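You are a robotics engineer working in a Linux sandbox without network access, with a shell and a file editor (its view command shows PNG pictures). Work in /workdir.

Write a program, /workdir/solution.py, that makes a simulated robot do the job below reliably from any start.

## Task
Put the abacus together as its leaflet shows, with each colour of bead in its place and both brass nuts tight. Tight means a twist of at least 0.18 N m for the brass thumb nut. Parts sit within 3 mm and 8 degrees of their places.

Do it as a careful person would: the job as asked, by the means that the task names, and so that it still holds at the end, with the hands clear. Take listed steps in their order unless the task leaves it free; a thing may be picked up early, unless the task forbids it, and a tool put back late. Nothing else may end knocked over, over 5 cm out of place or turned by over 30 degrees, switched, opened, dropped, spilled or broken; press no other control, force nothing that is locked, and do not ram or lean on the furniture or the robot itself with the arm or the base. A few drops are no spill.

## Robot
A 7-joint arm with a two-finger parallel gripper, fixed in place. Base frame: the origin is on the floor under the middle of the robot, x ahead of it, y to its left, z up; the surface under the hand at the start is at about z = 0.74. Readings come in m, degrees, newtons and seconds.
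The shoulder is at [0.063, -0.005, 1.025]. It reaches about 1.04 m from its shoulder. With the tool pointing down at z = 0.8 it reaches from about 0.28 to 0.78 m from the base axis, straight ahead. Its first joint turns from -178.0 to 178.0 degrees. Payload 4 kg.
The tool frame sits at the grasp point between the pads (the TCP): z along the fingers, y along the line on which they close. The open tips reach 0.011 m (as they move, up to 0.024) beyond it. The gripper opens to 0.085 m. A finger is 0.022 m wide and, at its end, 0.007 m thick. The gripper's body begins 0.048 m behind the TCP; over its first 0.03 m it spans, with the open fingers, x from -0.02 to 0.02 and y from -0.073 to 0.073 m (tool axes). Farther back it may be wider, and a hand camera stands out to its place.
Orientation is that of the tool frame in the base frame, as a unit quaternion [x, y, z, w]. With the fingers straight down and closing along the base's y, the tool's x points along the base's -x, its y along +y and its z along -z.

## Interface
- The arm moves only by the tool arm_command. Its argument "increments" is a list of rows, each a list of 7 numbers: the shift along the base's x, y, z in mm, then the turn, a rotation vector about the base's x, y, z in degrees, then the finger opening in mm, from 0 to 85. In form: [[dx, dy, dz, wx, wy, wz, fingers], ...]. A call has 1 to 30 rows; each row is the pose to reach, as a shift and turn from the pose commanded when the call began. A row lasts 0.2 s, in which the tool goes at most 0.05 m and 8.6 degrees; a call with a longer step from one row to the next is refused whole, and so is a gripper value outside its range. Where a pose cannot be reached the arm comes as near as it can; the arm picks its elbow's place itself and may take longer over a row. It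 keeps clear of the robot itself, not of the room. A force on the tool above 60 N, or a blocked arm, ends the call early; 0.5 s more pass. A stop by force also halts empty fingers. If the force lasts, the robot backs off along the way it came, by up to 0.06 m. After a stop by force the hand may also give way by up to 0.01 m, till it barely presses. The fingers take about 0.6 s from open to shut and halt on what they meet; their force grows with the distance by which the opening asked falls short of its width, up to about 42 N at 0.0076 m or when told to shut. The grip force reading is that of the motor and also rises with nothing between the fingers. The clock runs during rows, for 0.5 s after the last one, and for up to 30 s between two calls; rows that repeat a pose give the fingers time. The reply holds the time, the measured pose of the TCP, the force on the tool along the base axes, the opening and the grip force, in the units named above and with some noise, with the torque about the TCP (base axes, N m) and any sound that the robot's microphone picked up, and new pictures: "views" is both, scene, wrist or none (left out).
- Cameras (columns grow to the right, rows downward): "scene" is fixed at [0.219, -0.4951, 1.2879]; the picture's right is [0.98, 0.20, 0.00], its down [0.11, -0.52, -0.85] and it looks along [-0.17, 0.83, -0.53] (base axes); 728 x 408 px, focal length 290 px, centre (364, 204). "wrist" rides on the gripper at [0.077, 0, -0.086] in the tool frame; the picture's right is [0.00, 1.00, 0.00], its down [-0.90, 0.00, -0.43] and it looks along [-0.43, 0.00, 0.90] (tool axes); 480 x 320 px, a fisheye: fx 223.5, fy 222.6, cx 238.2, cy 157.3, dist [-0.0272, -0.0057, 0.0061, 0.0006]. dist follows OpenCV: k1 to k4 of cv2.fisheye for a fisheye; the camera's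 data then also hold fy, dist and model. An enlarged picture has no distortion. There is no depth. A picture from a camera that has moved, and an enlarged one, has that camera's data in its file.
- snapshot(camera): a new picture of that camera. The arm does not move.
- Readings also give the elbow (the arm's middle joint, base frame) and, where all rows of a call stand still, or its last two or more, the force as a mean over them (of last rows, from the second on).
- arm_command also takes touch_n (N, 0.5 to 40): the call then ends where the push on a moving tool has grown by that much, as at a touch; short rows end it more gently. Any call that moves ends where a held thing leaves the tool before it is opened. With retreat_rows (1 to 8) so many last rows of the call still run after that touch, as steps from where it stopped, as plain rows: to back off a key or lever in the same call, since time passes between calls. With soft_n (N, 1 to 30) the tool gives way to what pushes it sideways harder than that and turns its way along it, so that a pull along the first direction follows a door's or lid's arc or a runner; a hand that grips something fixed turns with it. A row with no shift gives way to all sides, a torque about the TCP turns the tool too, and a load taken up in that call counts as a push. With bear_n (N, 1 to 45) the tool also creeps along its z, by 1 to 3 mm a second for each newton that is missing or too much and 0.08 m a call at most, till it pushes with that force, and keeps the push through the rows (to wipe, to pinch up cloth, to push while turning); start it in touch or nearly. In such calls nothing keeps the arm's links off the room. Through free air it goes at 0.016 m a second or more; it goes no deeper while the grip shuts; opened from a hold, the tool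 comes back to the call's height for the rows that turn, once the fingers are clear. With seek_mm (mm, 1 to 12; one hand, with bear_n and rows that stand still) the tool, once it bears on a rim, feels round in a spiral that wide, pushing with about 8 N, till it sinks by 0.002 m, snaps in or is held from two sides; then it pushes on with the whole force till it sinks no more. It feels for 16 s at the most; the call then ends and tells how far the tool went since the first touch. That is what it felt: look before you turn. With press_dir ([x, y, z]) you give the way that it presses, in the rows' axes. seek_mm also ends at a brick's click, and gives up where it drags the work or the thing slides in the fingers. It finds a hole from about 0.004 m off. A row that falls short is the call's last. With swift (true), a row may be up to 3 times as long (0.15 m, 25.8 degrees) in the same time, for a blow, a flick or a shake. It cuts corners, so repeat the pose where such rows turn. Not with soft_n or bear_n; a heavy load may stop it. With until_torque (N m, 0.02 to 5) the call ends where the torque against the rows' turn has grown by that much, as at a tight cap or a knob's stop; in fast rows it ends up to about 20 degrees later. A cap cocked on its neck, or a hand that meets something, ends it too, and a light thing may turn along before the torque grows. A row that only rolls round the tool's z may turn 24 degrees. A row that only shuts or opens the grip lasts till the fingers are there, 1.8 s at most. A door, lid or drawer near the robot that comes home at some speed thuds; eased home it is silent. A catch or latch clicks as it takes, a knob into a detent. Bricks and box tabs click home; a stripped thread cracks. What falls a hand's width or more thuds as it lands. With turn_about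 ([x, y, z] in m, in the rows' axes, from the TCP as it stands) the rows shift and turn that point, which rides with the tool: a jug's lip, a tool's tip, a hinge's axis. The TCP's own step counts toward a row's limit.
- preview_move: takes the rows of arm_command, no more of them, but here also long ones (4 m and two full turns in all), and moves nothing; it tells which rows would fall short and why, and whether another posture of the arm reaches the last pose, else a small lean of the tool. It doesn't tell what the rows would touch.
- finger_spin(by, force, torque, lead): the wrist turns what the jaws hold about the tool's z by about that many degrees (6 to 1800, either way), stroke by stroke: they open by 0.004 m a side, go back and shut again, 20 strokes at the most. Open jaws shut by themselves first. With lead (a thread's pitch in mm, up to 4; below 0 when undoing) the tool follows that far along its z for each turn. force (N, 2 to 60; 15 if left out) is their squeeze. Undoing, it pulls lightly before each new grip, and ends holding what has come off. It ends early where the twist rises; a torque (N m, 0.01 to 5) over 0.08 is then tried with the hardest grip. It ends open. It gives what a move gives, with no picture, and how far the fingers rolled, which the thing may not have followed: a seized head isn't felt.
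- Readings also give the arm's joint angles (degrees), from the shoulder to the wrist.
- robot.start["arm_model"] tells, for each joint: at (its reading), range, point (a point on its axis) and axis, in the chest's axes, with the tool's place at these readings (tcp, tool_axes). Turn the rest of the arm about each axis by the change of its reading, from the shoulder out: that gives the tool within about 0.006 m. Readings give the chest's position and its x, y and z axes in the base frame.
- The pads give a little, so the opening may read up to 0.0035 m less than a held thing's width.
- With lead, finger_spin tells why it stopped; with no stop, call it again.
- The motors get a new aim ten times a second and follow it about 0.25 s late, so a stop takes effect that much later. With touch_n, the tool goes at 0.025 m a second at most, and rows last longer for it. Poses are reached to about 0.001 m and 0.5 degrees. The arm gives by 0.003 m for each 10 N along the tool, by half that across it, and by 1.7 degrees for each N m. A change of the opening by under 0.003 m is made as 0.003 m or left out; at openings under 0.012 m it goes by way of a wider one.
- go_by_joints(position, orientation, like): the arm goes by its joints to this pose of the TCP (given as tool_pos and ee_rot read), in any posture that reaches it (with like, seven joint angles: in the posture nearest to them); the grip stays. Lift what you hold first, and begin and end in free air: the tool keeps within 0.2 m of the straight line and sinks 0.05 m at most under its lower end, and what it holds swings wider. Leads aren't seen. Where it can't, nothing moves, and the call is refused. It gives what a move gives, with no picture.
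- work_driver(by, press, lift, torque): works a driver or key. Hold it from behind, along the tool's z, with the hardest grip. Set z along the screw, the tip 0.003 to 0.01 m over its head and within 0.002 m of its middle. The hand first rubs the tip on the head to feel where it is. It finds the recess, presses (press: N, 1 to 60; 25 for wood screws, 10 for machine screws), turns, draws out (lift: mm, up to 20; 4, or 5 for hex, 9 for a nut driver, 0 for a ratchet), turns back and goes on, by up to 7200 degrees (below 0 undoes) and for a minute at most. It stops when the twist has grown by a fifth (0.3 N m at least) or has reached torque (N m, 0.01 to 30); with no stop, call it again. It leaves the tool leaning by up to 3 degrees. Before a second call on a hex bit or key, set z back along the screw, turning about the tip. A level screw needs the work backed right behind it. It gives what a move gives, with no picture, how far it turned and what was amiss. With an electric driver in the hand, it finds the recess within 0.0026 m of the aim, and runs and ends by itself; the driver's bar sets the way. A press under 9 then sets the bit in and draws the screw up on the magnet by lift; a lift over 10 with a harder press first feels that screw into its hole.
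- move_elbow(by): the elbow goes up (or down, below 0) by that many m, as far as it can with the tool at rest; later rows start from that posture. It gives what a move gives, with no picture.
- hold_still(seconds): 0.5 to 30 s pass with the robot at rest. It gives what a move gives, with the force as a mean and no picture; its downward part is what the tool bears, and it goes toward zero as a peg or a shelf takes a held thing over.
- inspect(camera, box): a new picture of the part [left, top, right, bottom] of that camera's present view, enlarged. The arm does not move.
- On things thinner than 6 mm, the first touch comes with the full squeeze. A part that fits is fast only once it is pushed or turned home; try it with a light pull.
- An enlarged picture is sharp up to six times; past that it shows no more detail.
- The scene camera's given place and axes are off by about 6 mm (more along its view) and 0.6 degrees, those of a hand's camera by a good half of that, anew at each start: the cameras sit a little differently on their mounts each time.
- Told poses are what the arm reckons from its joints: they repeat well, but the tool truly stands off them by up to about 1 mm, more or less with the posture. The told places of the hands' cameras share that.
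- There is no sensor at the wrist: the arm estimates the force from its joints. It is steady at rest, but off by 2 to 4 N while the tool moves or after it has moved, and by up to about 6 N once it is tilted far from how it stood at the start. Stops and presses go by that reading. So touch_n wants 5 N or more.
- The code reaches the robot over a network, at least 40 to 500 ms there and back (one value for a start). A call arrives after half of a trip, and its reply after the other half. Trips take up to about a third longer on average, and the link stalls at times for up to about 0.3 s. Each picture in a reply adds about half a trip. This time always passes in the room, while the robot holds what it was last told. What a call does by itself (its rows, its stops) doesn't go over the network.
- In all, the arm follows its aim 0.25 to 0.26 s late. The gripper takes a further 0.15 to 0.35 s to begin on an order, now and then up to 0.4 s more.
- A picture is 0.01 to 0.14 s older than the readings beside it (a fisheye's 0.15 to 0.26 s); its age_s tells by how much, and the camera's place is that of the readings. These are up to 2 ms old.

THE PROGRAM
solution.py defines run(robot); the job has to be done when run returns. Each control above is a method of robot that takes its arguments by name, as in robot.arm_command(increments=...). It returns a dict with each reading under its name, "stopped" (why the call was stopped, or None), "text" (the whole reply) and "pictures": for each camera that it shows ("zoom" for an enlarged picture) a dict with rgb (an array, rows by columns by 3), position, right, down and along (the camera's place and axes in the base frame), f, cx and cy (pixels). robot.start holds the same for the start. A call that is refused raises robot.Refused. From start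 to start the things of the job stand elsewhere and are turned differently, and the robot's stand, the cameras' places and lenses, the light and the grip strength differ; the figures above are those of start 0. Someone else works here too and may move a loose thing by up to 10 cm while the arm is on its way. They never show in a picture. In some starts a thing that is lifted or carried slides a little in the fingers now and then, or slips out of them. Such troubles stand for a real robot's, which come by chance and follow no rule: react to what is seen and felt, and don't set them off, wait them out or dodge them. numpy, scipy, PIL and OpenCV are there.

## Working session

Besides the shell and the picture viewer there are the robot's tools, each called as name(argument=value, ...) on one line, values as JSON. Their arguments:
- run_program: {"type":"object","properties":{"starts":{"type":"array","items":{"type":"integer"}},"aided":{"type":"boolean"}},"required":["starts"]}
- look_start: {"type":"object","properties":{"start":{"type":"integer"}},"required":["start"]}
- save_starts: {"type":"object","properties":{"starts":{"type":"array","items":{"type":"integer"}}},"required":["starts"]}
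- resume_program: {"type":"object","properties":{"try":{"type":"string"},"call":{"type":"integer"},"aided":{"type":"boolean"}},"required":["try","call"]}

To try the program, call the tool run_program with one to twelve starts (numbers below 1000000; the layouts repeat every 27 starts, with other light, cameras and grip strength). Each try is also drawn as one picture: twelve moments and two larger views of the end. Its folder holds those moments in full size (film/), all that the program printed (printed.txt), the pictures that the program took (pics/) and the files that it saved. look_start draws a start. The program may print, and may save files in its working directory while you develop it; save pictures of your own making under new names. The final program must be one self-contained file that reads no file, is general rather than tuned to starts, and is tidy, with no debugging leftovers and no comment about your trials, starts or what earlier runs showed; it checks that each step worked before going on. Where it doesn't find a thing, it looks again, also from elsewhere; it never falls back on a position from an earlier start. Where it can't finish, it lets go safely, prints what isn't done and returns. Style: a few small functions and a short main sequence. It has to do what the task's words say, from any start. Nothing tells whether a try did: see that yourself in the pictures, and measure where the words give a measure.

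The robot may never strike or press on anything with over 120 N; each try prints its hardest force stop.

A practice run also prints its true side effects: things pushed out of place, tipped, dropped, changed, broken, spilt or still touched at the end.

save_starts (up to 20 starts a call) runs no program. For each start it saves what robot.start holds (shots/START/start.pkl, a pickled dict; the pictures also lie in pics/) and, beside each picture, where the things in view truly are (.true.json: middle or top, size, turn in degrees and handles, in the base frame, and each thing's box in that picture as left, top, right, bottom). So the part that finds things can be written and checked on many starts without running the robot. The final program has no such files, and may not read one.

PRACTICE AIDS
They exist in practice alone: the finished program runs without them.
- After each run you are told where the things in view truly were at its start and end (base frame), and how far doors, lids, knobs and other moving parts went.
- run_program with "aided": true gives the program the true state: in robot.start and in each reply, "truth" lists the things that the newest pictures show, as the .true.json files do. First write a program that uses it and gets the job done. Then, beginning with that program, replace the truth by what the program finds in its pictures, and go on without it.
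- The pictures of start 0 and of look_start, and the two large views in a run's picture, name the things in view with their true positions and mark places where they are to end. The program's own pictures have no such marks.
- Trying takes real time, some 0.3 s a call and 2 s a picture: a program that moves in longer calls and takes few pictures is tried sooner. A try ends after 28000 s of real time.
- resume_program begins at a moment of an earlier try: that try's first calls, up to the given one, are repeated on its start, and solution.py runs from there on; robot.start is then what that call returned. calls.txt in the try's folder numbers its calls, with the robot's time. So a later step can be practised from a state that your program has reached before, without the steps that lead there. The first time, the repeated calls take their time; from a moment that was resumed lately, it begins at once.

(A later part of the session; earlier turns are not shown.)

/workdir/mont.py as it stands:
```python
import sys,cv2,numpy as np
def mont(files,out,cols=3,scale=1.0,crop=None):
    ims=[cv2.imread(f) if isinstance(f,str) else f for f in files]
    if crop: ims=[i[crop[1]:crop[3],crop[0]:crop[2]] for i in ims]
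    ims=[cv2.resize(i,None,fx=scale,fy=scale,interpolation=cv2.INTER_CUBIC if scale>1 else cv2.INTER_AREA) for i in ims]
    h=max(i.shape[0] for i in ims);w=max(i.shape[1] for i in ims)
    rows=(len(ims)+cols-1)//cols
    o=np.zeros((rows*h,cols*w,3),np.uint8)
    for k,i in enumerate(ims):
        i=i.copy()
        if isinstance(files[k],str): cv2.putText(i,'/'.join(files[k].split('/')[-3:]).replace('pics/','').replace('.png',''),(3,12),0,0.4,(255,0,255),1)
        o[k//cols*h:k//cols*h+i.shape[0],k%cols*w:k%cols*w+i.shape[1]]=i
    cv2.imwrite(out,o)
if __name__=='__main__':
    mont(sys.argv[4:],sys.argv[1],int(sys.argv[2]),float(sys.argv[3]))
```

View /workdir/tmp/a.png

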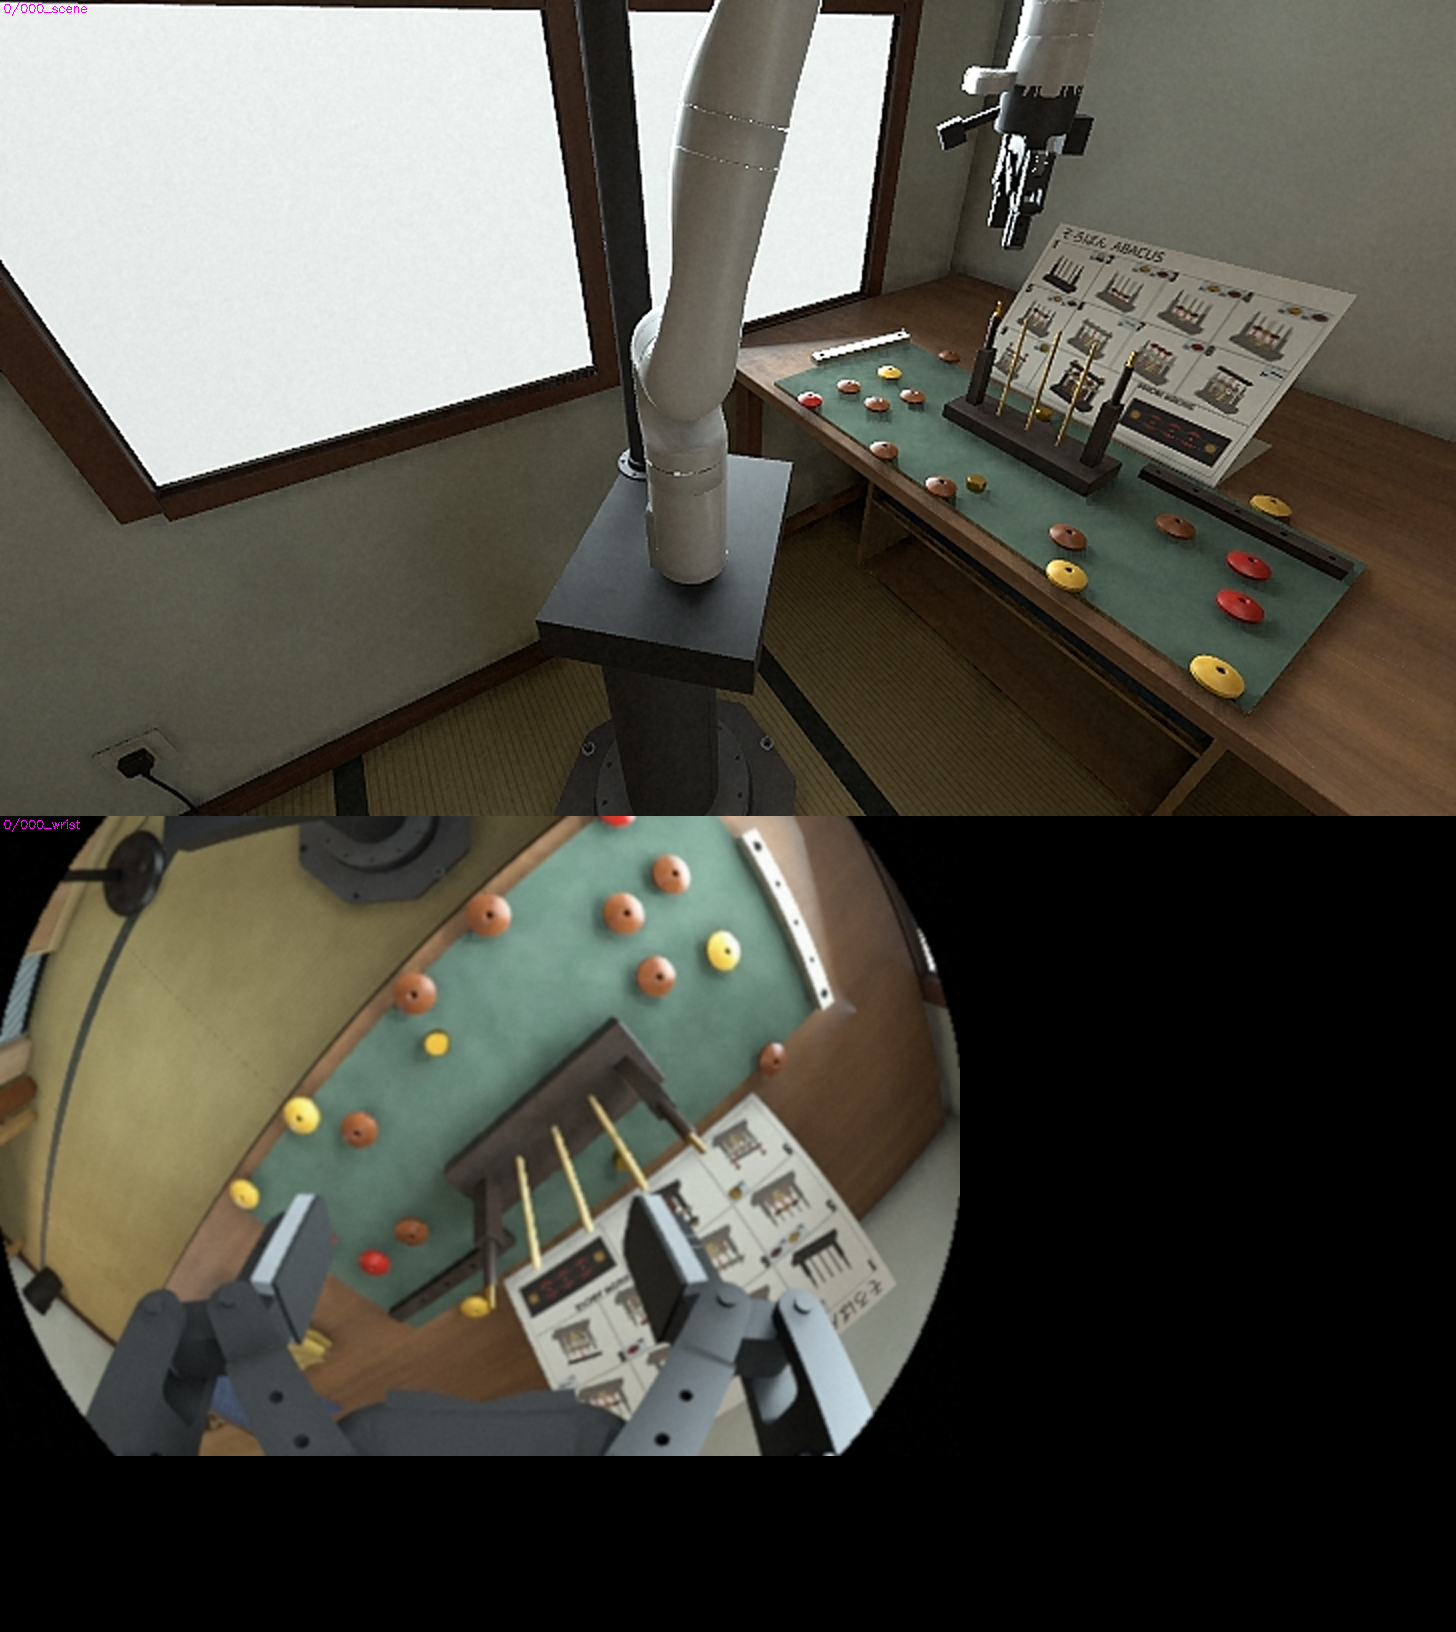

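View /workdir/tmp/b.png

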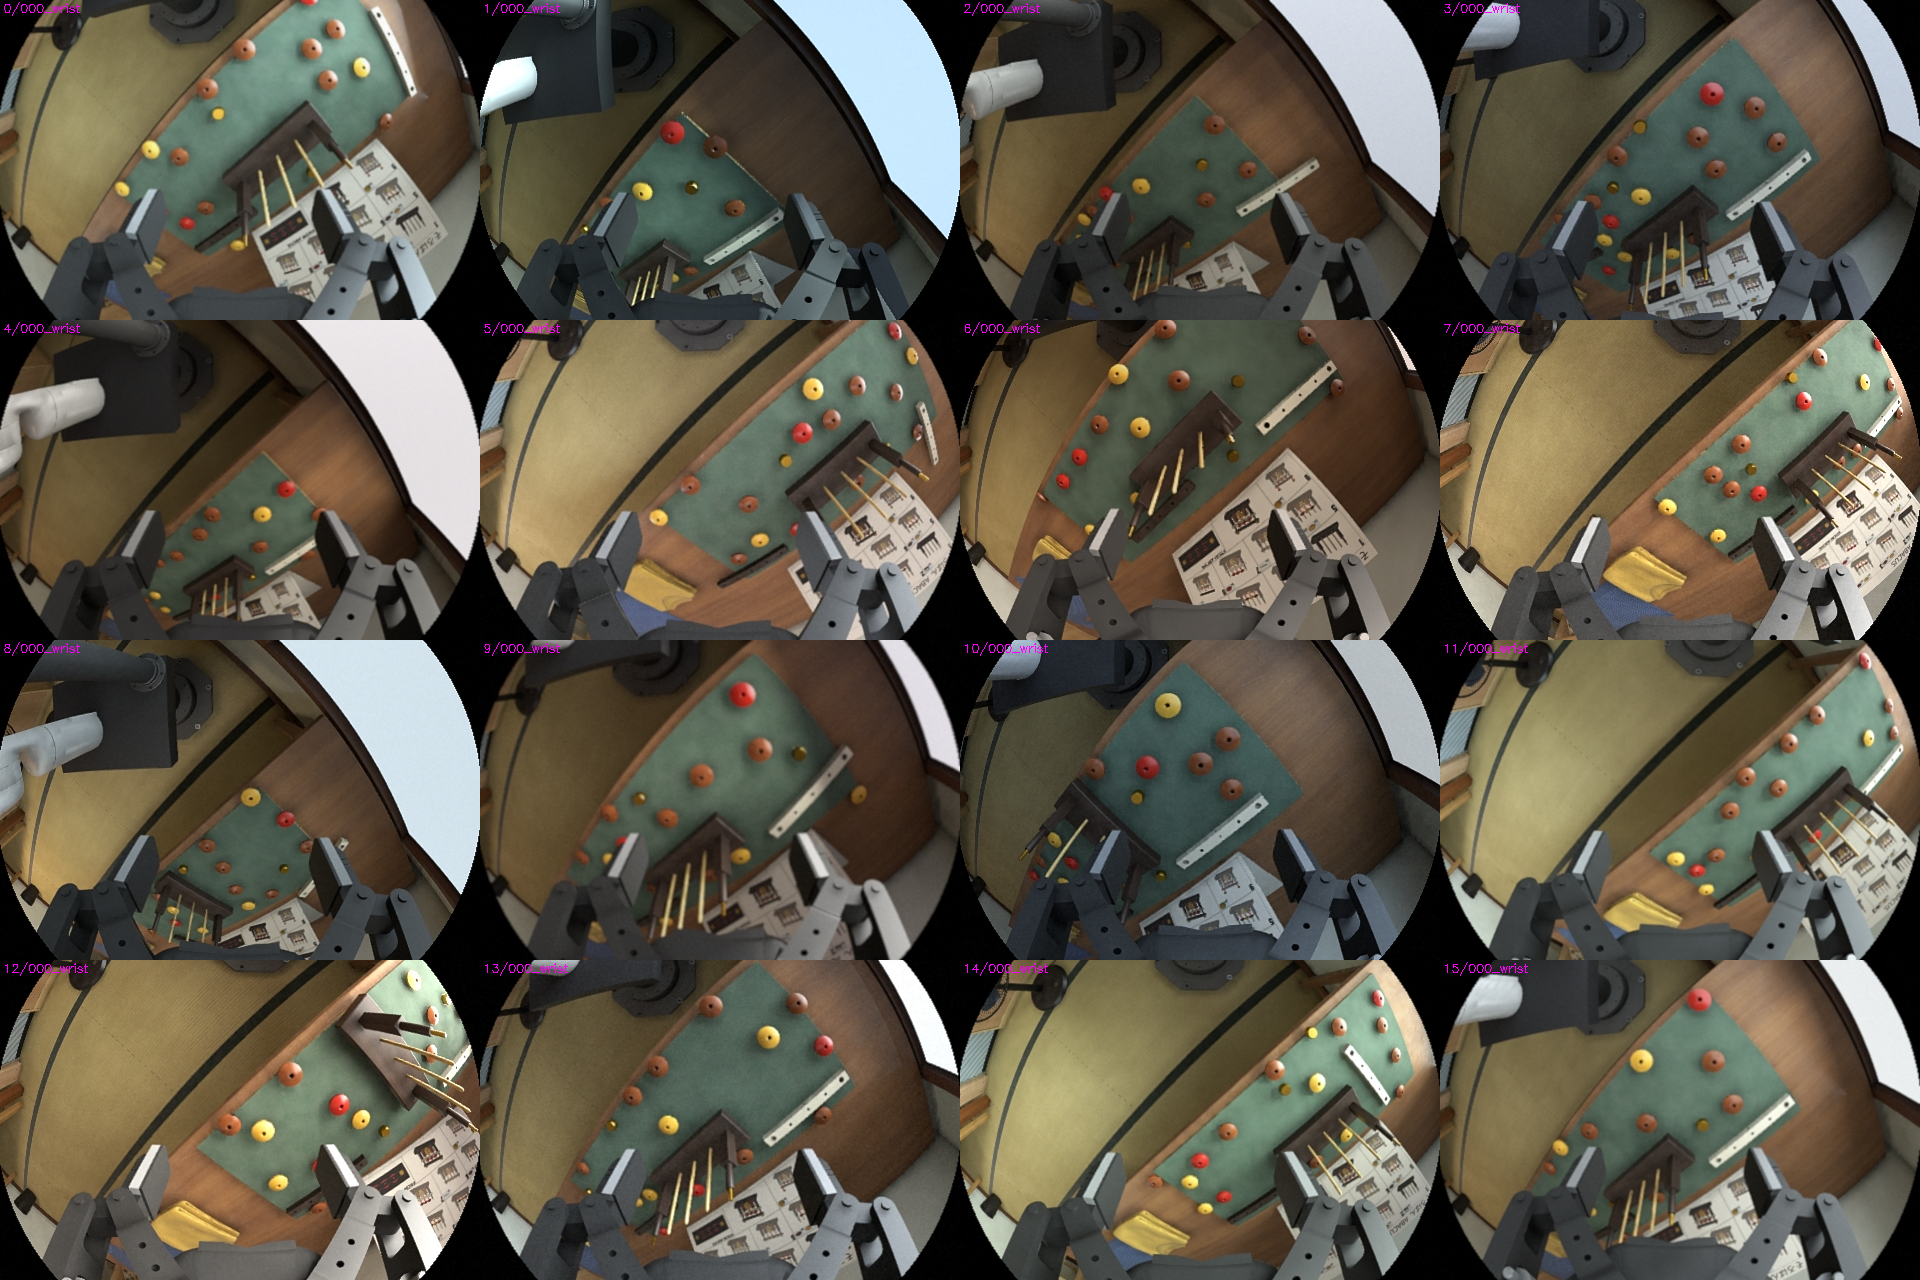

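View /workdir/tmp/c.png

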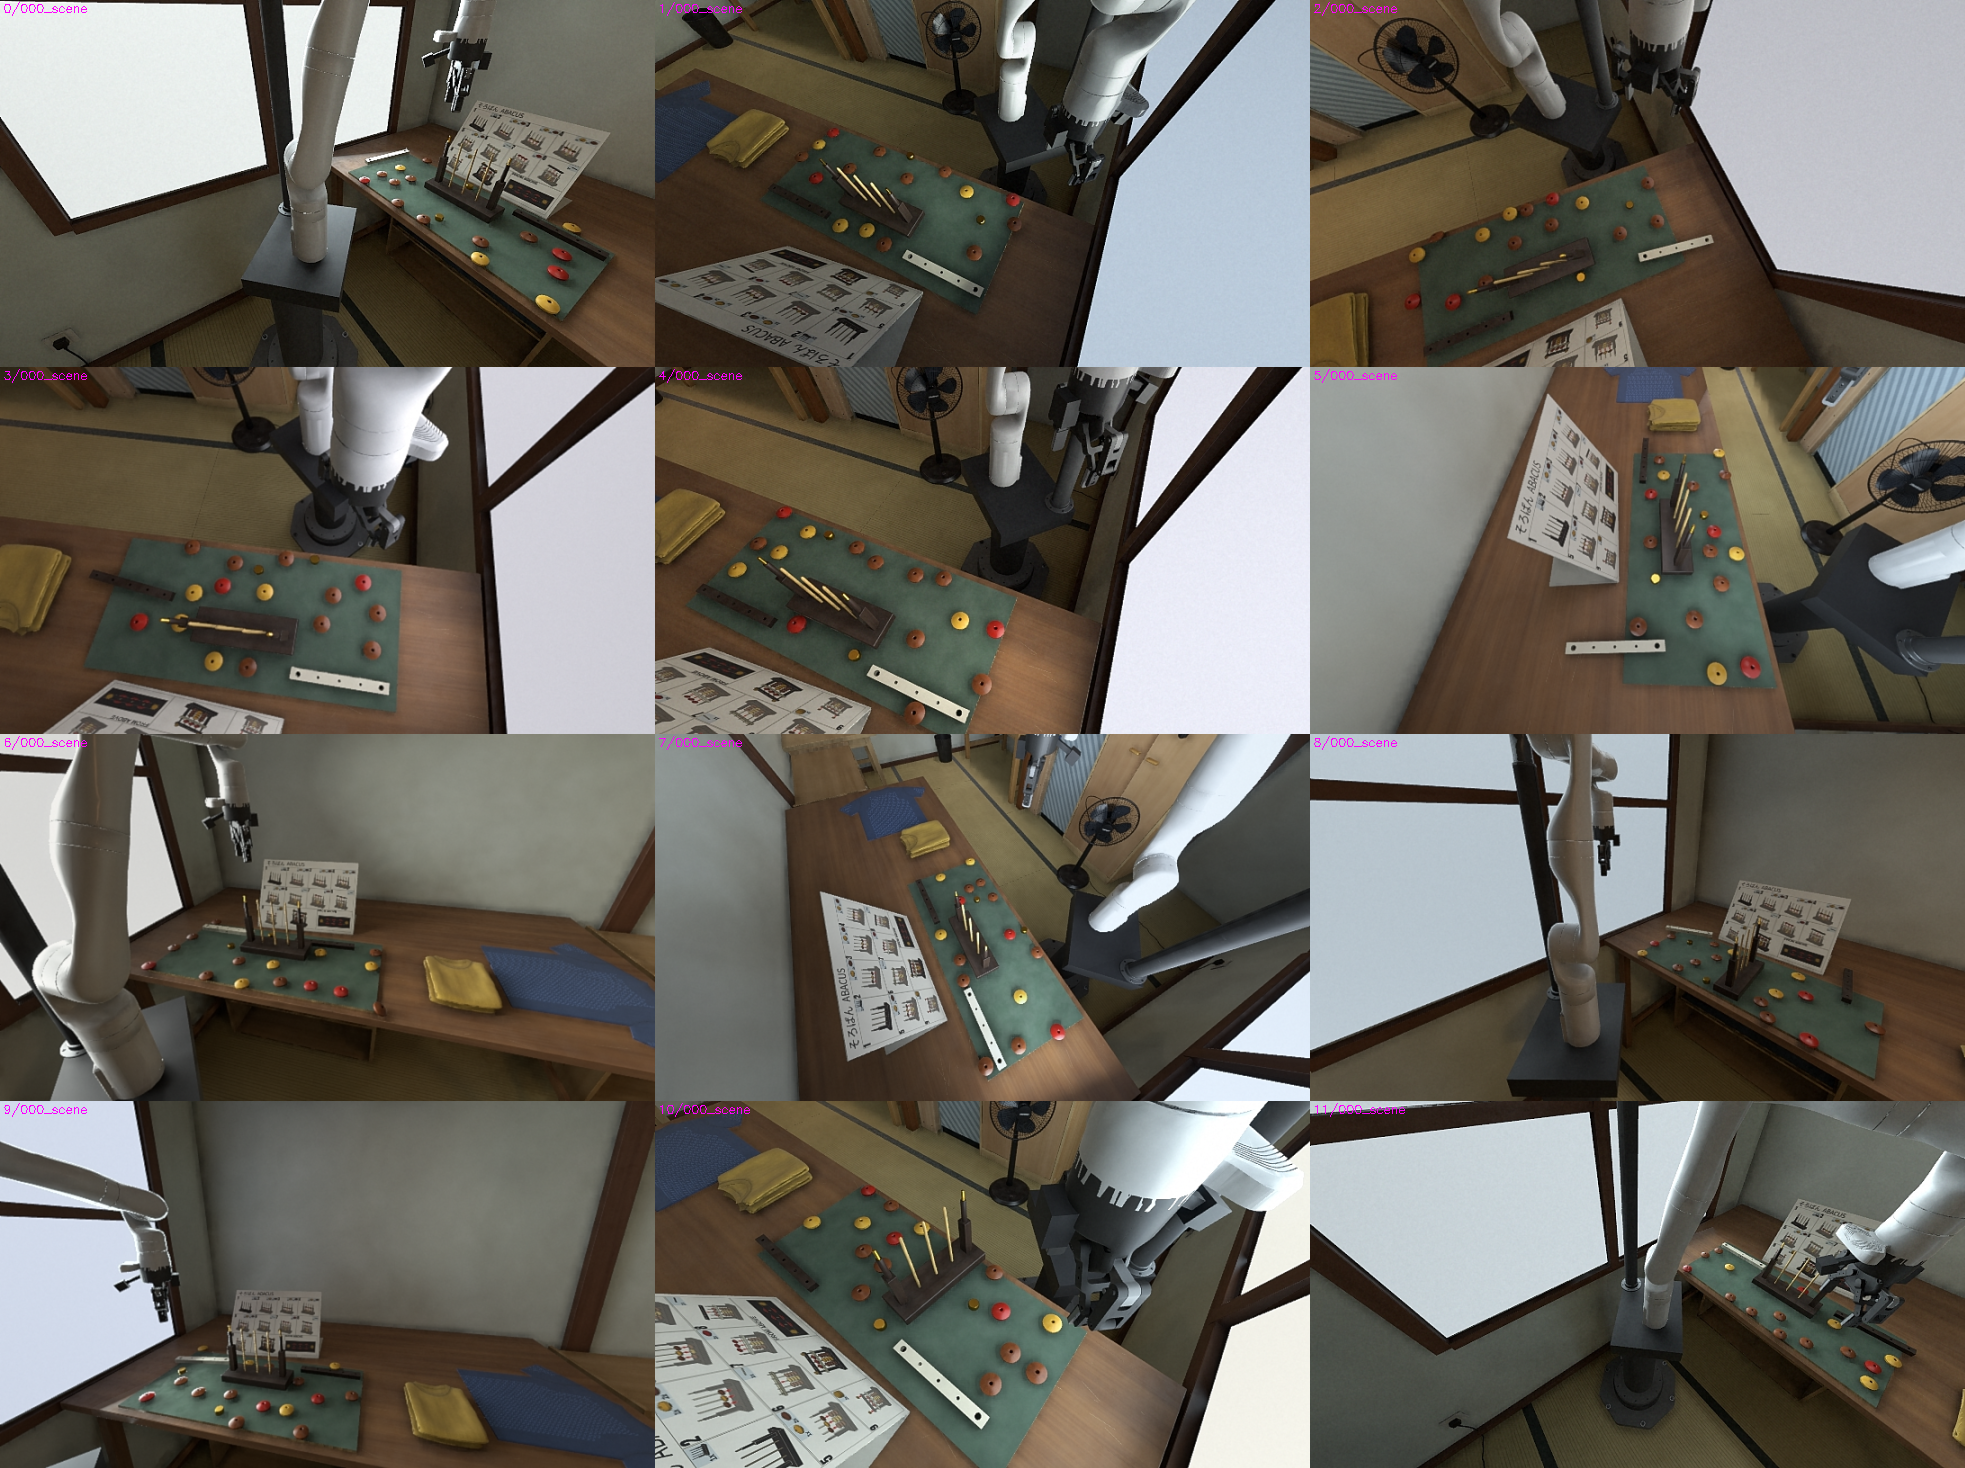

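```bash
cd /workdir; python3 -c "
import json,pickle,collections
for s in range(27):
    d=pickle.load(open(f'shots/{s}/start.pkl','rb'))
    T={}
    for c in ('scene','wrist'):
        for t in json.load(open(f'shots/{s}/pics/000_{c}.true.json'))['things']:
            T[(t['name'],tuple(t['centre']))]=t
    fr=[t for t in T.values() if 'frame' in t['name']]
    w=d['pictures']['wrist']
    print(s,d['tool_pos'],d['ee_rot'],d['chest position'],d['pictures']['scene']['position'],dict(collections.Counter(k[0] for k in T)),[(f['centre'],f['size'],f['yaw']) for f in fr])
    print('    ',d['joint angles'],w['position']-d['tool_pos'],w['along'],w['f'],w['cx'],w['cy'],w['dist'],w['rgb'].shape,d['pictures']['scene']['f'])
"
python3 mont.py tmp/c.png 3 0.9 $(for i in $(seq 12 26); do echo shots/$i/pics/000_scene.png; done)
```

```text
0 [0.3918, 0.241, 1.1072] [0.0, 1.0, 0.0, 0.0] [-0.0001, -0.0001, 1.0248] [ 0.219  -0.4951  1.2879] {'abacus frame': 1, 'brown bead': 8, 'yellow bead': 4, 'red bead': 3} [([0.514, 0.322, 0.854], [0.25, 0.085, 0.21], -45.0)]
     [28.7, 13.6, -9.5, 79.9, 2.2, 86.7, 142.0] [-0.0761  0.0007  0.0861] [ 4.302e-01  2.000e-04 -9.027e-01] 223.5 238.2 157.3 [-0.0272 -0.0057  0.0061  0.0006] (320, 480, 3) 290.5
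1 [0.1568, 0.4328, 1.0341] [0.001, 1.0, 0.0, 0.001] [-0.0001, -0.0001, 1.0247] [0.399  0.6472 1.4459] {'abacus frame': 1, 'brown bead': 8, 'yellow bead': 4, 'red bead': 3} [([0.585, 0.251, 0.854], [0.25, 0.085, 0.21], -45.0)]
     [75.7, 19.3, -2.2, 85.1, 0.8, 75.5, 101.9] [-0.0759  0.0006  0.0865] [ 4.307e-01  4.000e-04 -9.026e-01] 223.5 238.2 157.3 [-0.0272 -0.0057  0.0061  0.0006] (320, 480, 3) 277.2
2 [0.142, 0.4166, 1.0995] [-0.001, 1.0, 0.0, 0.001] [-0.0001, -0.0, 1.0247] [0.3985 0.4993 1.4454] {'abacus frame': 1, 'brown bead': 8, 'yellow bead': 4, 'red bead': 3} [([0.549, 0.286, 0.854], [0.25, 0.085, 0.21], -45.0)]
     [79.7, 15.2, 1.3, 78.7, -0.3, 86.0, 101.7] [-0.0759  0.0004  0.0861] [ 0.431   0.0013 -0.9024] 223.5 238.2 157.3 [-0.0272 -0.0057  0.0061  0.0006] (320, 480, 3) 238.0
3 [0.26, 0.3796, 1.0704] [0.0, 1.0, 0.0, 0.0] [0.0, -0.0, 1.0248] [0.3989 0.4985 1.4455] {'abacus frame': 1, 'brown bead': 8, 'yellow bead': 4, 'red bead': 3} [([0.549, 0.357, 0.854], [0.25, 0.085, 0.21], -45.0)]
     [60.1, 16.4, -2.7, 82.5, 0.8, 81.1, 117.2] [-0.0758  0.0006  0.0861] [ 0.4291 -0.0018 -0.9032] 223.5 238.2 157.3 [-0.0272 -0.0057  0.0061  0.0006] (320, 480, 3) 292.5
4 [0.1229, 0.3555, 1.1195] [0.0, 1.0, 0.0, 0.0] [-0.0001, 0.0, 1.0249] [0.3988 0.6472 1.446 ] {'abacus frame': 1, 'brown bead': 8, 'yellow bead': 4, 'red bead': 3} [([0.62, 0.286, 0.854], [0.25, 0.085, 0.21], -45.0)]
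     [78.9, 6.4, -0.9, 86.1, 0.1, 87.4, 100.1] [-0.0756  0.0006  0.0864] [ 0.4291  0.0012 -0.9033] 223.5 238.2 157.3 [-0.0272 -0.0057  0.0061  0.0006] (320, 480, 3) 326.0
5 [0.4491, 0.0959, 1.086] [0.0, 1.0, 0.0, -0.001] [0.0, 0.0001, 1.0247] [0.4019 0.6483 1.2857] {'abacus frame': 1, 'brown bead': 8, 'yellow bead': 4, 'red bead': 3} [([0.549, 0.357, 0.854], [0.25, 0.085, 0.21], -45.0)]
     [-31.1, 24.6, -68.2, 83.7, 22.7, 87.0, 143.5] [-0.0757  0.0005  0.0865] [ 0.428  -0.0016 -0.9038] 223.5 238.2 157.3 [-0.0272 -0.0057  0.0061  0.0006] (320, 480, 3) 218.8
6 [0.4171, 0.317, 1.1046] [0.0, 1.0, 0.001, 0.0] [0.0001, -0.0001, 1.0246] [ 0.2227 -0.4956  1.2883] {'abacus frame': 1, 'brown bead': 8, 'yellow bead': 4, 'red bead': 3} [([0.479, 0.286, 0.854], [0.25, 0.085, 0.21], -45.0)]
     [41.9, 22.7, 0.9, 67.0, -0.4, 90.2, 138.8] [-0.0759  0.0007  0.0863] [ 0.4313  0.0021 -0.9023] 223.5 238.2 157.3 [-0.0272 -0.0057  0.0061  0.0006] (320, 480, 3) 286.8
7 [0.4484, -0.1039, 1.1177] [0.0, 1.0, 0.002, 0.003] [-0.0, -0.0001, 1.0248] [0.4009 0.4973 1.4459] {'abacus frame': 1, 'brown bead': 8, 'yellow bead': 4, 'red bead': 3} [([0.514, 0.251, 0.854], [0.25, 0.085, 0.21], -45.0)]
     [-1.8, 11.8, 17.5, 80.3, -3.8, 88.2, -161.0] [-0.0761  0.0004  0.0856] [ 0.4333  0.0027 -0.9012] 223.5 238.2 157.3 [-0.0272 -0.0057  0.0061  0.0006] (320, 480, 3) 218.8
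8 [0.0944, 0.3643, 1.1184] [0.0, 1.0, 0.0, 0.0] [0.0001, -0.0, 1.0249] [ 0.2199 -0.4946  1.2888] {'abacus frame': 1, 'brown bead': 8, 'yellow bead': 4, 'red bead': 3} [([0.576, 0.231, 0.854], [0.25, 0.085, 0.21], 47.0)]
     [83.1, 7.1, -1.5, 85.5, 0.2, 87.4, 95.4] [-0.0758  0.0005  0.0864] [ 4.313e-01  9.000e-04 -9.022e-01] 223.5 238.2 157.3 [-0.0272 -0.0057  0.0061  0.0006] (320, 480, 3) 268.6
9 [0.3361, 0.3132, 1.0437] [-0.001, 1.0, 0.0, 0.0] [-0.0001, -0.0001, 1.0246] [ 0.4031 -0.4952  1.2896] {'abacus frame': 1, 'brown bead': 8, 'yellow bead': 4, 'red bead': 3} [([0.585, 0.251, 0.854], [0.25, 0.085, 0.21], -45.0)]
     [48.7, 15.6, 0.4, 88.6, -0.1, 75.9, 131.7] [-0.0757  0.0004  0.0859] [ 0.4309 -0.0012 -0.9024] 223.5 238.2 157.3 [-0.0272 -0.0057  0.0061  0.0006] (320, 480, 3) 249.3
10 [0.2807, 0.3641, 1.0409] [0.0, 1.0, 0.0, 0.0] [0.0001, 0.0001, 1.0248] [0.3997 0.4971 1.2859] {'abacus frame': 1, 'brown bead': 8, 'yellow bead': 4, 'red bead': 3} [([0.458, 0.17, 0.854], [0.25, 0.085, 0.21], -141.0)]
     [56.7, 16.8, -2.6, 87.4, 0.8, 75.8, 120.7] [-0.0757  0.0006  0.0863] [ 4.289e-01  6.000e-04 -9.033e-01] 223.5 238.2 157.3 [-0.0272 -0.0057  0.0061  0.0006] (320, 480, 3) 285.1
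11 [0.4319, -0.1574, 1.0848] [0.0, 1.0, 0.0, 0.0] [-0.0001, 0.0001, 1.0248] [ 0.0496 -0.496   1.4468] {'abacus frame': 1, 'brown bead': 8, 'yellow bead': 4, 'red bead': 3} [([0.585, 0.18, 0.854], [0.25, 0.085, 0.21], -45.0)]
     [-1.6, 13.0, 27.8, 85.7, -6.1, 82.8, -150.3] [-0.076   0.0008  0.0859] [ 4.305e-01  1.000e-04 -9.026e-01] 223.5 238.2 157.3 [-0.0272 -0.0057  0.0061  0.0006] (320, 480, 3) 245.0
12 [0.5391, -0.0755, 1.028] [-0.001, 1.0, -0.001, 0.0] [-0.0001, 0.0002, 1.0248] [0.4005 0.4973 1.4458] {'abacus frame': 1, 'brown bead': 8, 'yellow bead': 4, 'red bead': 3} [([0.508, 0.208, 0.854], [0.25, 0.085, 0.21], -126.0)]
     [16.6, 28.2, 42.0, 78.8, -18.7, 80.0, -154.7] [-0.0761  0.0006  0.0859] [ 0.4294 -0.0019 -0.9032] 223.5 238.2 157.3 [-0.0272 -0.0057  0.0061  0.0006] (320, 480, 3) 266.4
13 [0.3258, 0.3399, 1.0847] [0.0, 1.0, 0.0, 0.0] [-0.0, 0.0001, 1.0249] [0.2235 0.6477 1.2869] {'abacus frame': 1, 'brown bead': 8, 'yellow bead': 4, 'red bead': 3} [([0.549, 0.286, 0.854], [0.25, 0.085, 0.21], -45.0)]
     [51.9, 16.5, 0.2, 79.8, 0.0, 83.8, 128.3] [-0.0758  0.0011  0.0861] [ 4.293e-01  7.000e-04 -9.031e-01] 223.5 238.2 157.3 [-0.0272 -0.0057  0.0061  0.0006] (320, 480, 3) 242.1
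14 [0.4589, -0.0097, 1.1002] [0.0, 1.0, -0.002, 0.001] [-0.0, -0.0001, 1.0248] [0.2203 0.4974 1.4458] {'abacus frame': 1, 'brown bead': 8, 'yellow bead': 4, 'red bead': 3} [([0.62, 0.286, 0.854], [0.25, 0.085, 0.21], -45.0)]
     [126.3, -41.4, 78.9, 84.8, 41.7, 101.4, 138.9] [-0.0757  0.0013  0.0861] [ 0.4311 -0.0038 -0.9023] 223.5 238.2 157.3 [-0.0272 -0.0057  0.0061  0.0006] (320, 480, 3) 221.5
15 [0.2395, 0.3922, 1.0757] [0.0, 1.0, 0.0, 0.0] [0.0001, 0.0, 1.0248] [0.3996 0.6478 1.4456] {'abacus frame': 1, 'brown bead': 8, 'yellow bead': 4, 'red bead': 3} [([0.514, 0.316, 0.854], [0.25, 0.085, 0.21], -45.0)]
     [63.8, 16.6, -2.0, 81.2, 0.6, 82.2, 114.2] [-0.0756  0.0008  0.0861] [ 0.4298 -0.0013 -0.903 ] 223.5 238.2 157.3 [-0.0272 -0.0057  0.0061  0.0006] (320, 480, 3) 274.6
16 [0.2723, 0.2594, 1.114] [0.0, 1.0, 0.0, 0.0] [0.0001, 0.0001, 1.0248] [0.2205 0.4986 1.4453] {'abacus frame': 1, 'brown bead': 8, 'yellow bead': 4, 'red bead': 3} [([0.549, 0.357, 0.854], [0.25, 0.085, 0.21], -45.0)]
     [50.4, 3.0, -0.1, 91.0, 0.0, 86.1, 129.5] [-0.0759  0.001   0.0862] [ 0.4293  0.     -0.9032] 223.5 238.2 157.3 [-0.0272 -0.0057  0.0061  0.0006] (320, 480, 3) 272.2
17 [0.4049, 0.1751, 1.0443] [-0.001, 1.0, 0.0, 0.001] [0.0001, -0.0, 1.0249] [0.4002 0.4988 1.4453] {'abacus frame': 1, 'brown bead': 8, 'yellow bead': 4, 'red bead': 3} [([0.514, 0.392, 0.854], [0.25, 0.085, 0.21], -45.0)]
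     [-4.7, 15.4, -40.6, 92.9, 10.3, 75.4, 142.6] [-0.076   0.0008  0.0861] [ 0.4311  0.0012 -0.9023] 223.5 238.2 157.3 [-0.0272 -0.0057  0.0061  0.0006] (320, 480, 3) 255.4
18 [0.3107, 0.3396, 1.0586] [-0.001, 1.0, 0.0, 0.0] [0.0, 0.0001, 1.0247] [0.3987 0.4978 1.4457] {'abacus frame': 1, 'brown bead': 8, 'yellow bead': 4, 'red bead': 3} [([0.625, 0.205, 0.854], [0.25, 0.085, 0.21], -45.0)]
     [53.0, 15.7, -0.5, 85.7, 0.1, 78.6, 126.6] [-0.0758  0.0003  0.0862] [ 0.43    0.0018 -0.9028] 223.5 238.2 157.3 [-0.0272 -0.0057  0.0061  0.0006] (320, 480, 3) 288.0
19 [0.4589, -0.0226, 1.0572] [0.001, 1.0, 0.002, 0.0] [0.0002, -0.0001, 1.0248] [ 0.2185 -0.6456  1.2874] {'abacus frame': 1, 'brown bead': 8, 'yellow bead': 4, 'red bead': 3} [([0.514, 0.322, 0.854], [0.25, 0.085, 0.21], -45.0)]
     [123.8, -44.7, 79.7, 91.4, 44.0, 96.1, 137.7] [-0.0755  0.0007  0.0862] [ 0.4304  0.0011 -0.9026] 223.5 238.2 157.3 [-0.0272 -0.0057  0.0061  0.0006] (320, 480, 3) 255.7
20 [0.4499, 0.0944, 1.0661] [-0.002, 1.0, 0.0, -0.001] [-0.0001, -0.0, 1.0247] [0.221  0.4976 1.4458] {'abacus frame': 1, 'brown bead': 8, 'yellow bead': 4, 'red bead': 3} [([0.585, 0.251, 0.854], [0.25, 0.085, 0.21], -45.0)]
     [-30.7, 24.5, -66.0, 86.8, 22.4, 83.3, 144.2] [-0.0755  0.0004  0.0861] [ 0.4295  0.0014 -0.903 ] 223.5 238.2 157.3 [-0.0272 -0.0057  0.0061  0.0006] (320, 480, 3) 278.8
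21 [0.4596, -0.0139, 1.0858] [-0.001, 1.0, -0.002, 0.001] [-0.0, -0.0, 1.0248] [0.0533 0.499  1.4463] {'abacus frame': 1, 'brown bead': 8, 'yellow bead': 4, 'red bead': 3} [([0.514, 0.322, 0.854], [0.25, 0.085, 0.21], -45.0)]
     [126.2, -44.6, 76.7, 87.1, 44.4, 101.4, 136.4] [-0.0761  0.001   0.0861] [ 0.431  -0.0017 -0.9024] 223.5 238.2 157.3 [-0.0272 -0.0057  0.0061  0.0006] (320, 480, 3) 294.6
22 [0.1322, 0.4406, 1.076] [0.0, 1.0, 0.0, 0.0] [-0.0001, -0.0, 1.0248] [0.3988 0.4992 1.4454] {'abacus frame': 1, 'brown bead': 8, 'yellow bead': 4, 'red bead': 3} [([0.514, 0.322, 0.854], [0.25, 0.085, 0.21], -45.0)]
     [83.8, 18.5, 4.7, 78.5, -1.5, 83.0, 100.9] [-0.0757  0.0006  0.0861] [ 4.311e-01  8.000e-04 -9.023e-01] 223.5 238.2 157.3 [-0.0272 -0.0057  0.0061  0.0006] (320, 480, 3) 320.8
23 [0.4365, -0.049, 1.105] [0.0, 1.0, 0.0, 0.0] [0.0001, -0.0, 1.0249] [0.2219 0.6468 1.4465] {'abacus frame': 1, 'brown bead': 8, 'yellow bead': 4, 'red bead': 3} [([0.549, 0.286, 0.854], [0.25, 0.085, 0.21], -45.0)]
     [51.4, 30.7, 97.9, 87.4, -30.6, 96.3, -136.0] [-0.076   0.001   0.0863] [ 4.305e-01  7.000e-04 -9.026e-01] 223.5 238.2 157.3 [-0.0272 -0.0057  0.0061  0.0006] (320, 480, 3) 280.6
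24 [0.4596, -0.0142, 1.1022] [0.0, 1.0, 0.0, 0.0] [0.0001, -0.0, 1.0249] [0.4029 0.6472 1.2868] {'abacus frame': 1, 'brown bead': 8, 'yellow bead': 4, 'red bead': 3} [([0.549, 0.216, 0.854], [0.25, 0.085, 0.21], -45.0)]
     [125.8, -41.7, 78.6, 84.3, 41.8, 101.8, 139.5] [-0.0759  0.0006  0.0861] [ 4.299e-01 -2.000e-04 -9.029e-01] 223.5 238.2 157.3 [-0.0272 -0.0057  0.0061  0.0006] (320, 480, 3) 218.8
25 [0.4561, 0.0609, 1.0223] [0.0, 1.0, 0.0, 0.0] [-0.0, -0.0, 1.025] [0.2197 0.6462 1.2866] {'abacus frame': 1, 'brown bead': 8, 'yellow bead': 4, 'red bead': 3} [([0.468, 0.349, 0.854], [0.25, 0.085, 0.21], 137.0)]
     [-26.4, 20.4, -48.1, 93.4, 15.7, 73.2, 155.5] [-0.0759  0.0006  0.0862] [ 0.4327  0.0021 -0.9016] 223.5 238.2 157.3 [-0.0272 -0.0057  0.0061  0.0006] (320, 480, 3) 218.8
26 [0.2701, 0.372, 1.0289] [0.0, 1.0, 0.0, 0.0] [0.0, -0.0001, 1.0248] [ 0.4039 -0.647   1.4479] {'abacus frame': 1, 'brown bead': 7, 'yellow bead': 4, 'red bead': 3, 'white beam': 1} [([0.585, 0.251, 0.854], [0.25, 0.085, 0.21], -45.0)]
     [59.5, 17.4, -1.1, 88.9, 0.4, 73.7, 119.3] [-0.0758  0.0006  0.086 ] [ 0.4305 -0.0011 -0.9026] 223.5 238.2 157.3 [-0.0272 -0.0057  0.0061  0.0006] (320, 480, 3) 218.8
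```

View /workdir/tmp/c.png

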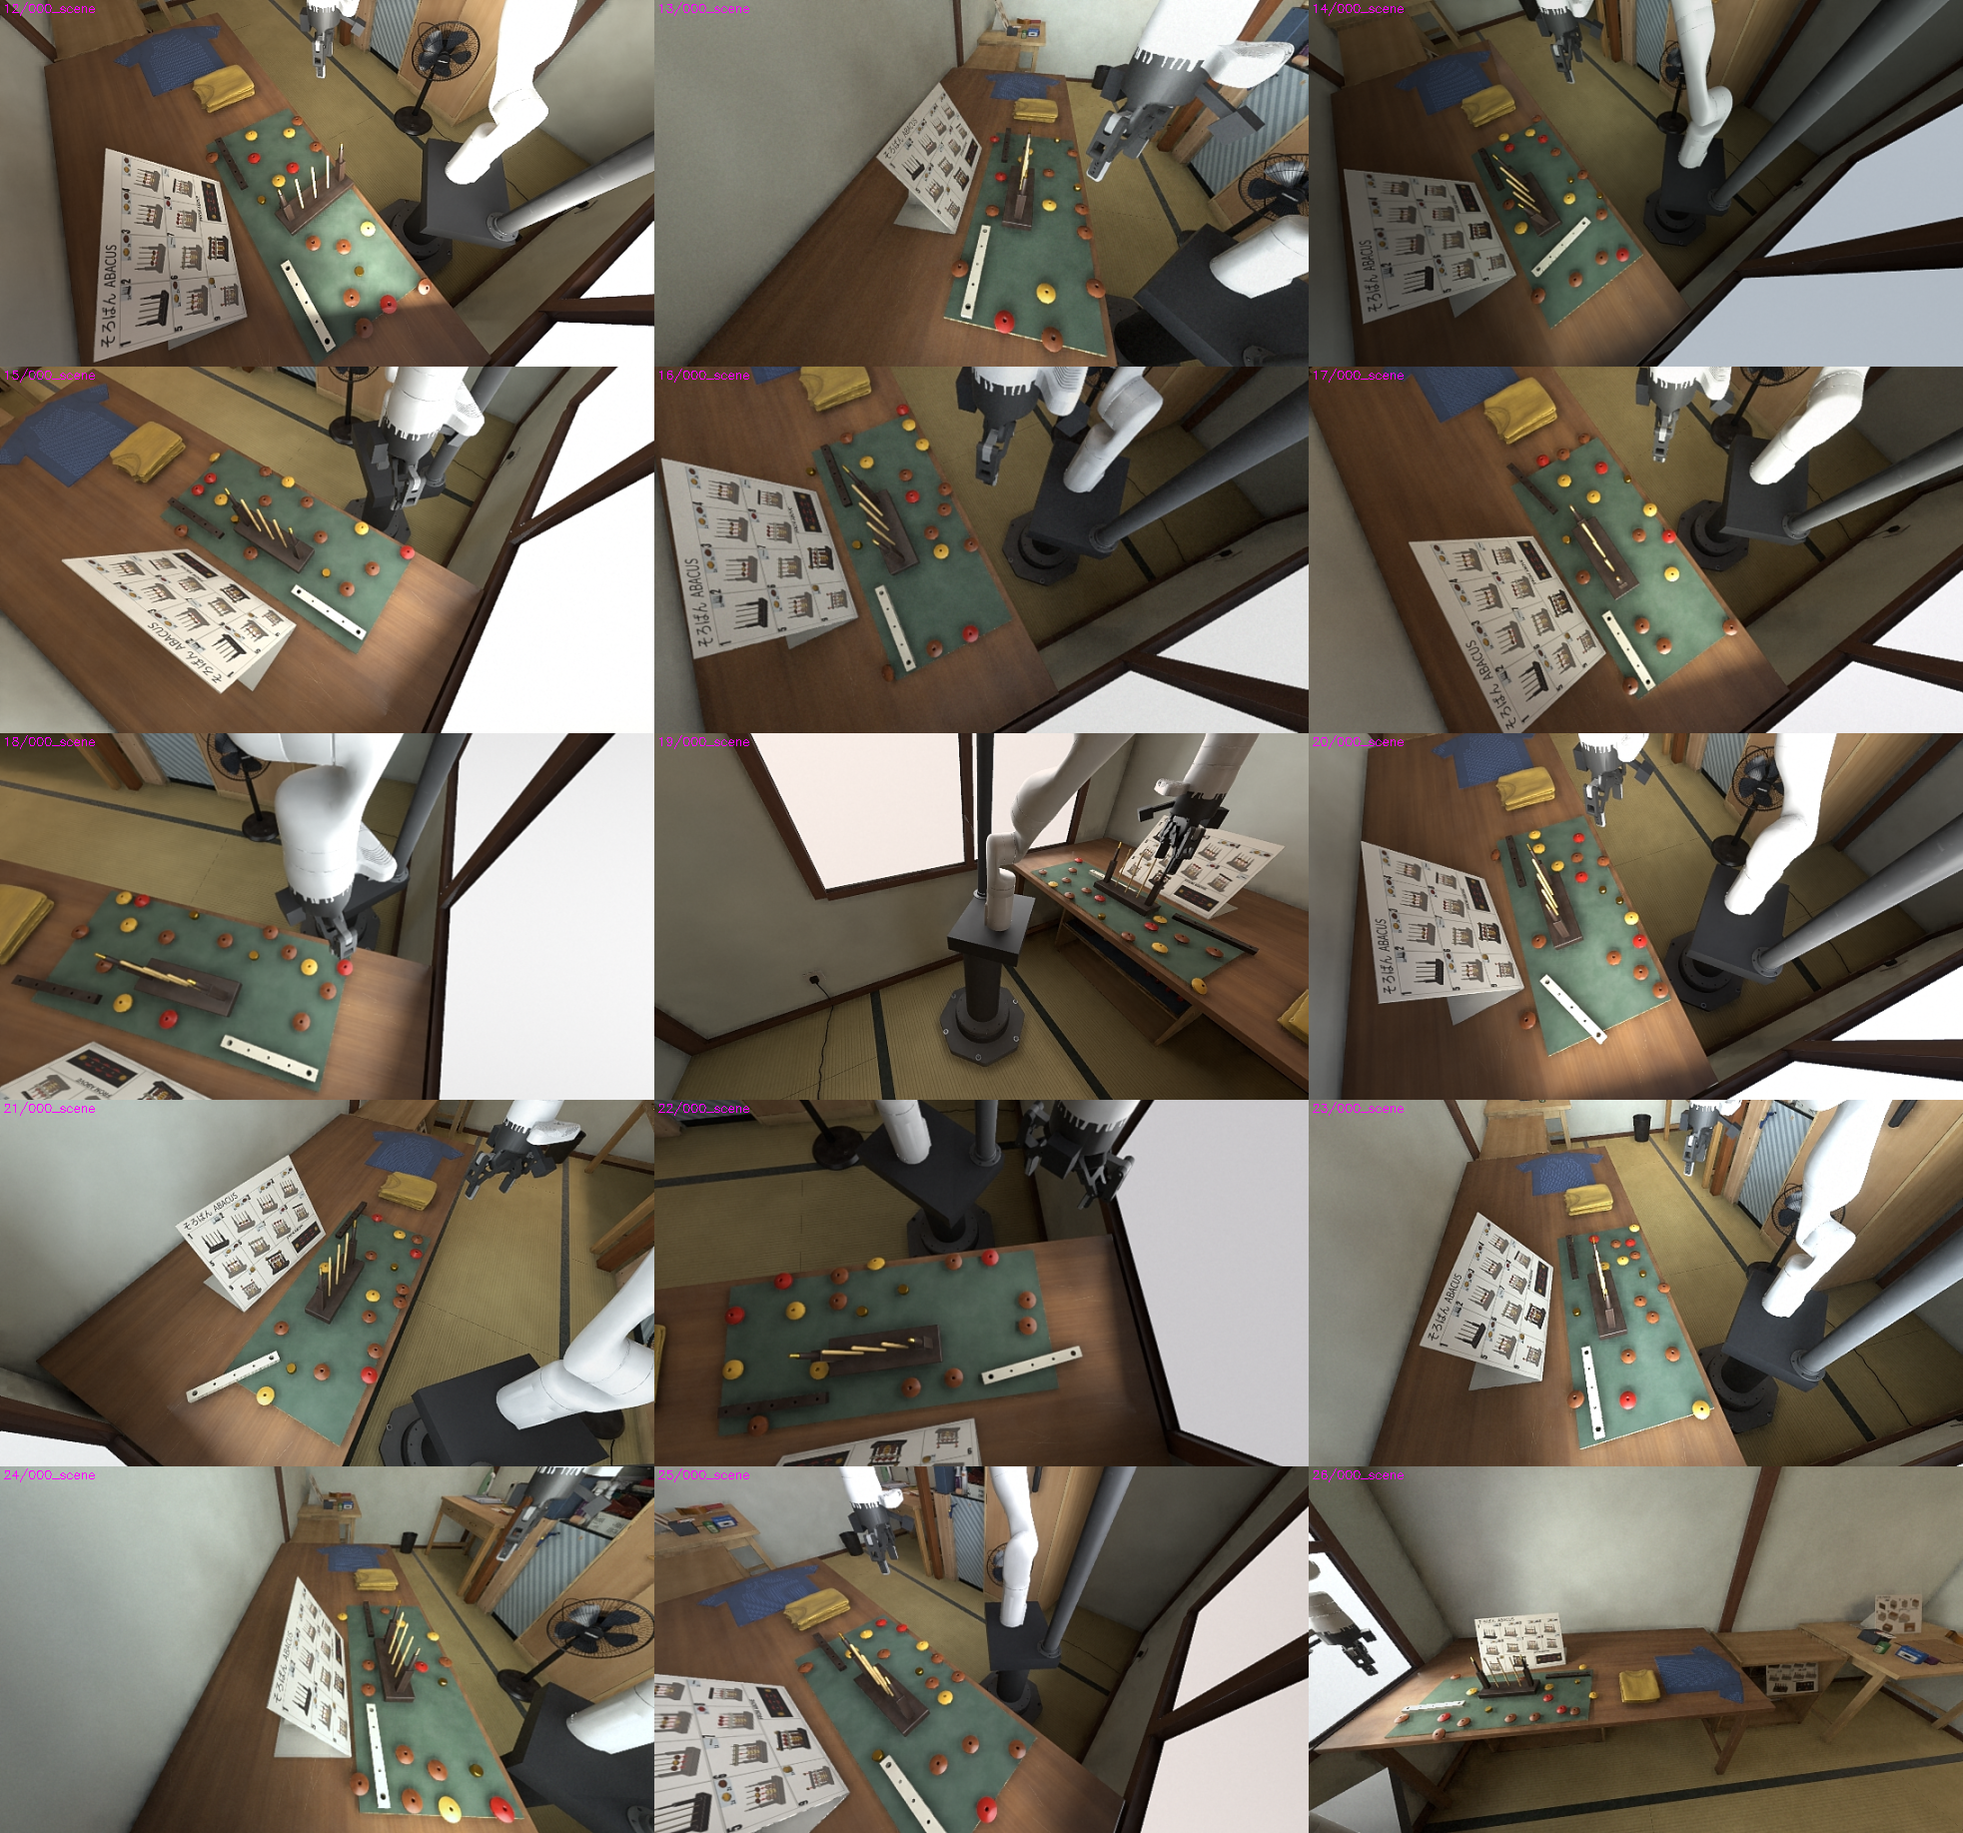

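```bash
cd /workdir; grep -o '{"name": "white beam[^}]*}' shots/26/pics/*.true.json; cat > solution.py <<'E'
import numpy as np, cv2, pickle
from scipy.spatial.transform import Rotation as Rot
def run(robot):
    s=robot.start
    print(s.keys())
    print(s.get('truth'))
    r=robot.inspect(camera='scene',box=[480,100,700,250])
    print(r['text'], {k:(v if k!='rgb' else v.shape) for k,v in r['pictures']['zoom'].items()})
    print(r.get('truth'))
    r=robot.inspect(camera='wrist',box=[240,130,460,310])
    print(r['text'], {k:(v if k!='rgb' else v.shape) for k,v in r['pictures']['zoom'].items()})
    print(r.get('truth'))
    r=robot.inspect(camera='wrist',box=[180,80,260,140])
    print(r['text'], {k:(v if k!='rgb' else v.shape) for k,v in r['pictures']['zoom'].items()})
    print(r.get('truth'))
    r=robot.inspect(camera='wrist',box=[340,0,440,100])
    print(r['text'], {k:(v if k!='rgb' else v.shape) for k,v in r['pictures']['zoom'].items()})
    print(r.get('truth'))
    r=robot.inspect(camera='scene',box=[560,220,690,300])
    print(r['text'], {k:(v if k!='rgb' else v.shape) for k,v in r['pictures']['zoom'].items()})
    print(r.get('truth'))
    r=robot.inspect(camera='scene',box=[460,140,580,255])
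    print(r['text'], {k:(v if k!='rgb' else v.shape) for k,v in r['pictures']['zoom'].items()})
    print(r.get('truth'))
    n=8
    r=robot.arm_command(increments=[[190*k/n,190*k/n,40*k/n,0,0,45*k/n,85] for k in range(1,n+1)],views='both')
    print(r['text'])
    r=robot.inspect(camera='wrist',box=[120,90,360,260])
    print(r['text'], {k:(v if k!='rgb' else v.shape) for k,v in r['pictures']['zoom'].items()})
E
```

```text
shots/26/pics/000_scene.true.json:{"name": "white beam", "centre": [0.329, 0.402, 0.757], "size": [0.232, 0.024, 0.016], "yaw": 137.0, "tilt": 0, "foot_top_z": [0.749, 0.765], "box": [103, 261, 175, 275]}
shots/26/pics/000_wrist.true.json:{"name": "white beam", "centre": [0.329, 0.402, 0.757], "size": [0.232, 0.024, 0.016], "yaw": 137.0, "tilt": 0, "foot_top_z": [0.749, 0.765], "box": [208, 85, 313, 189]}
```

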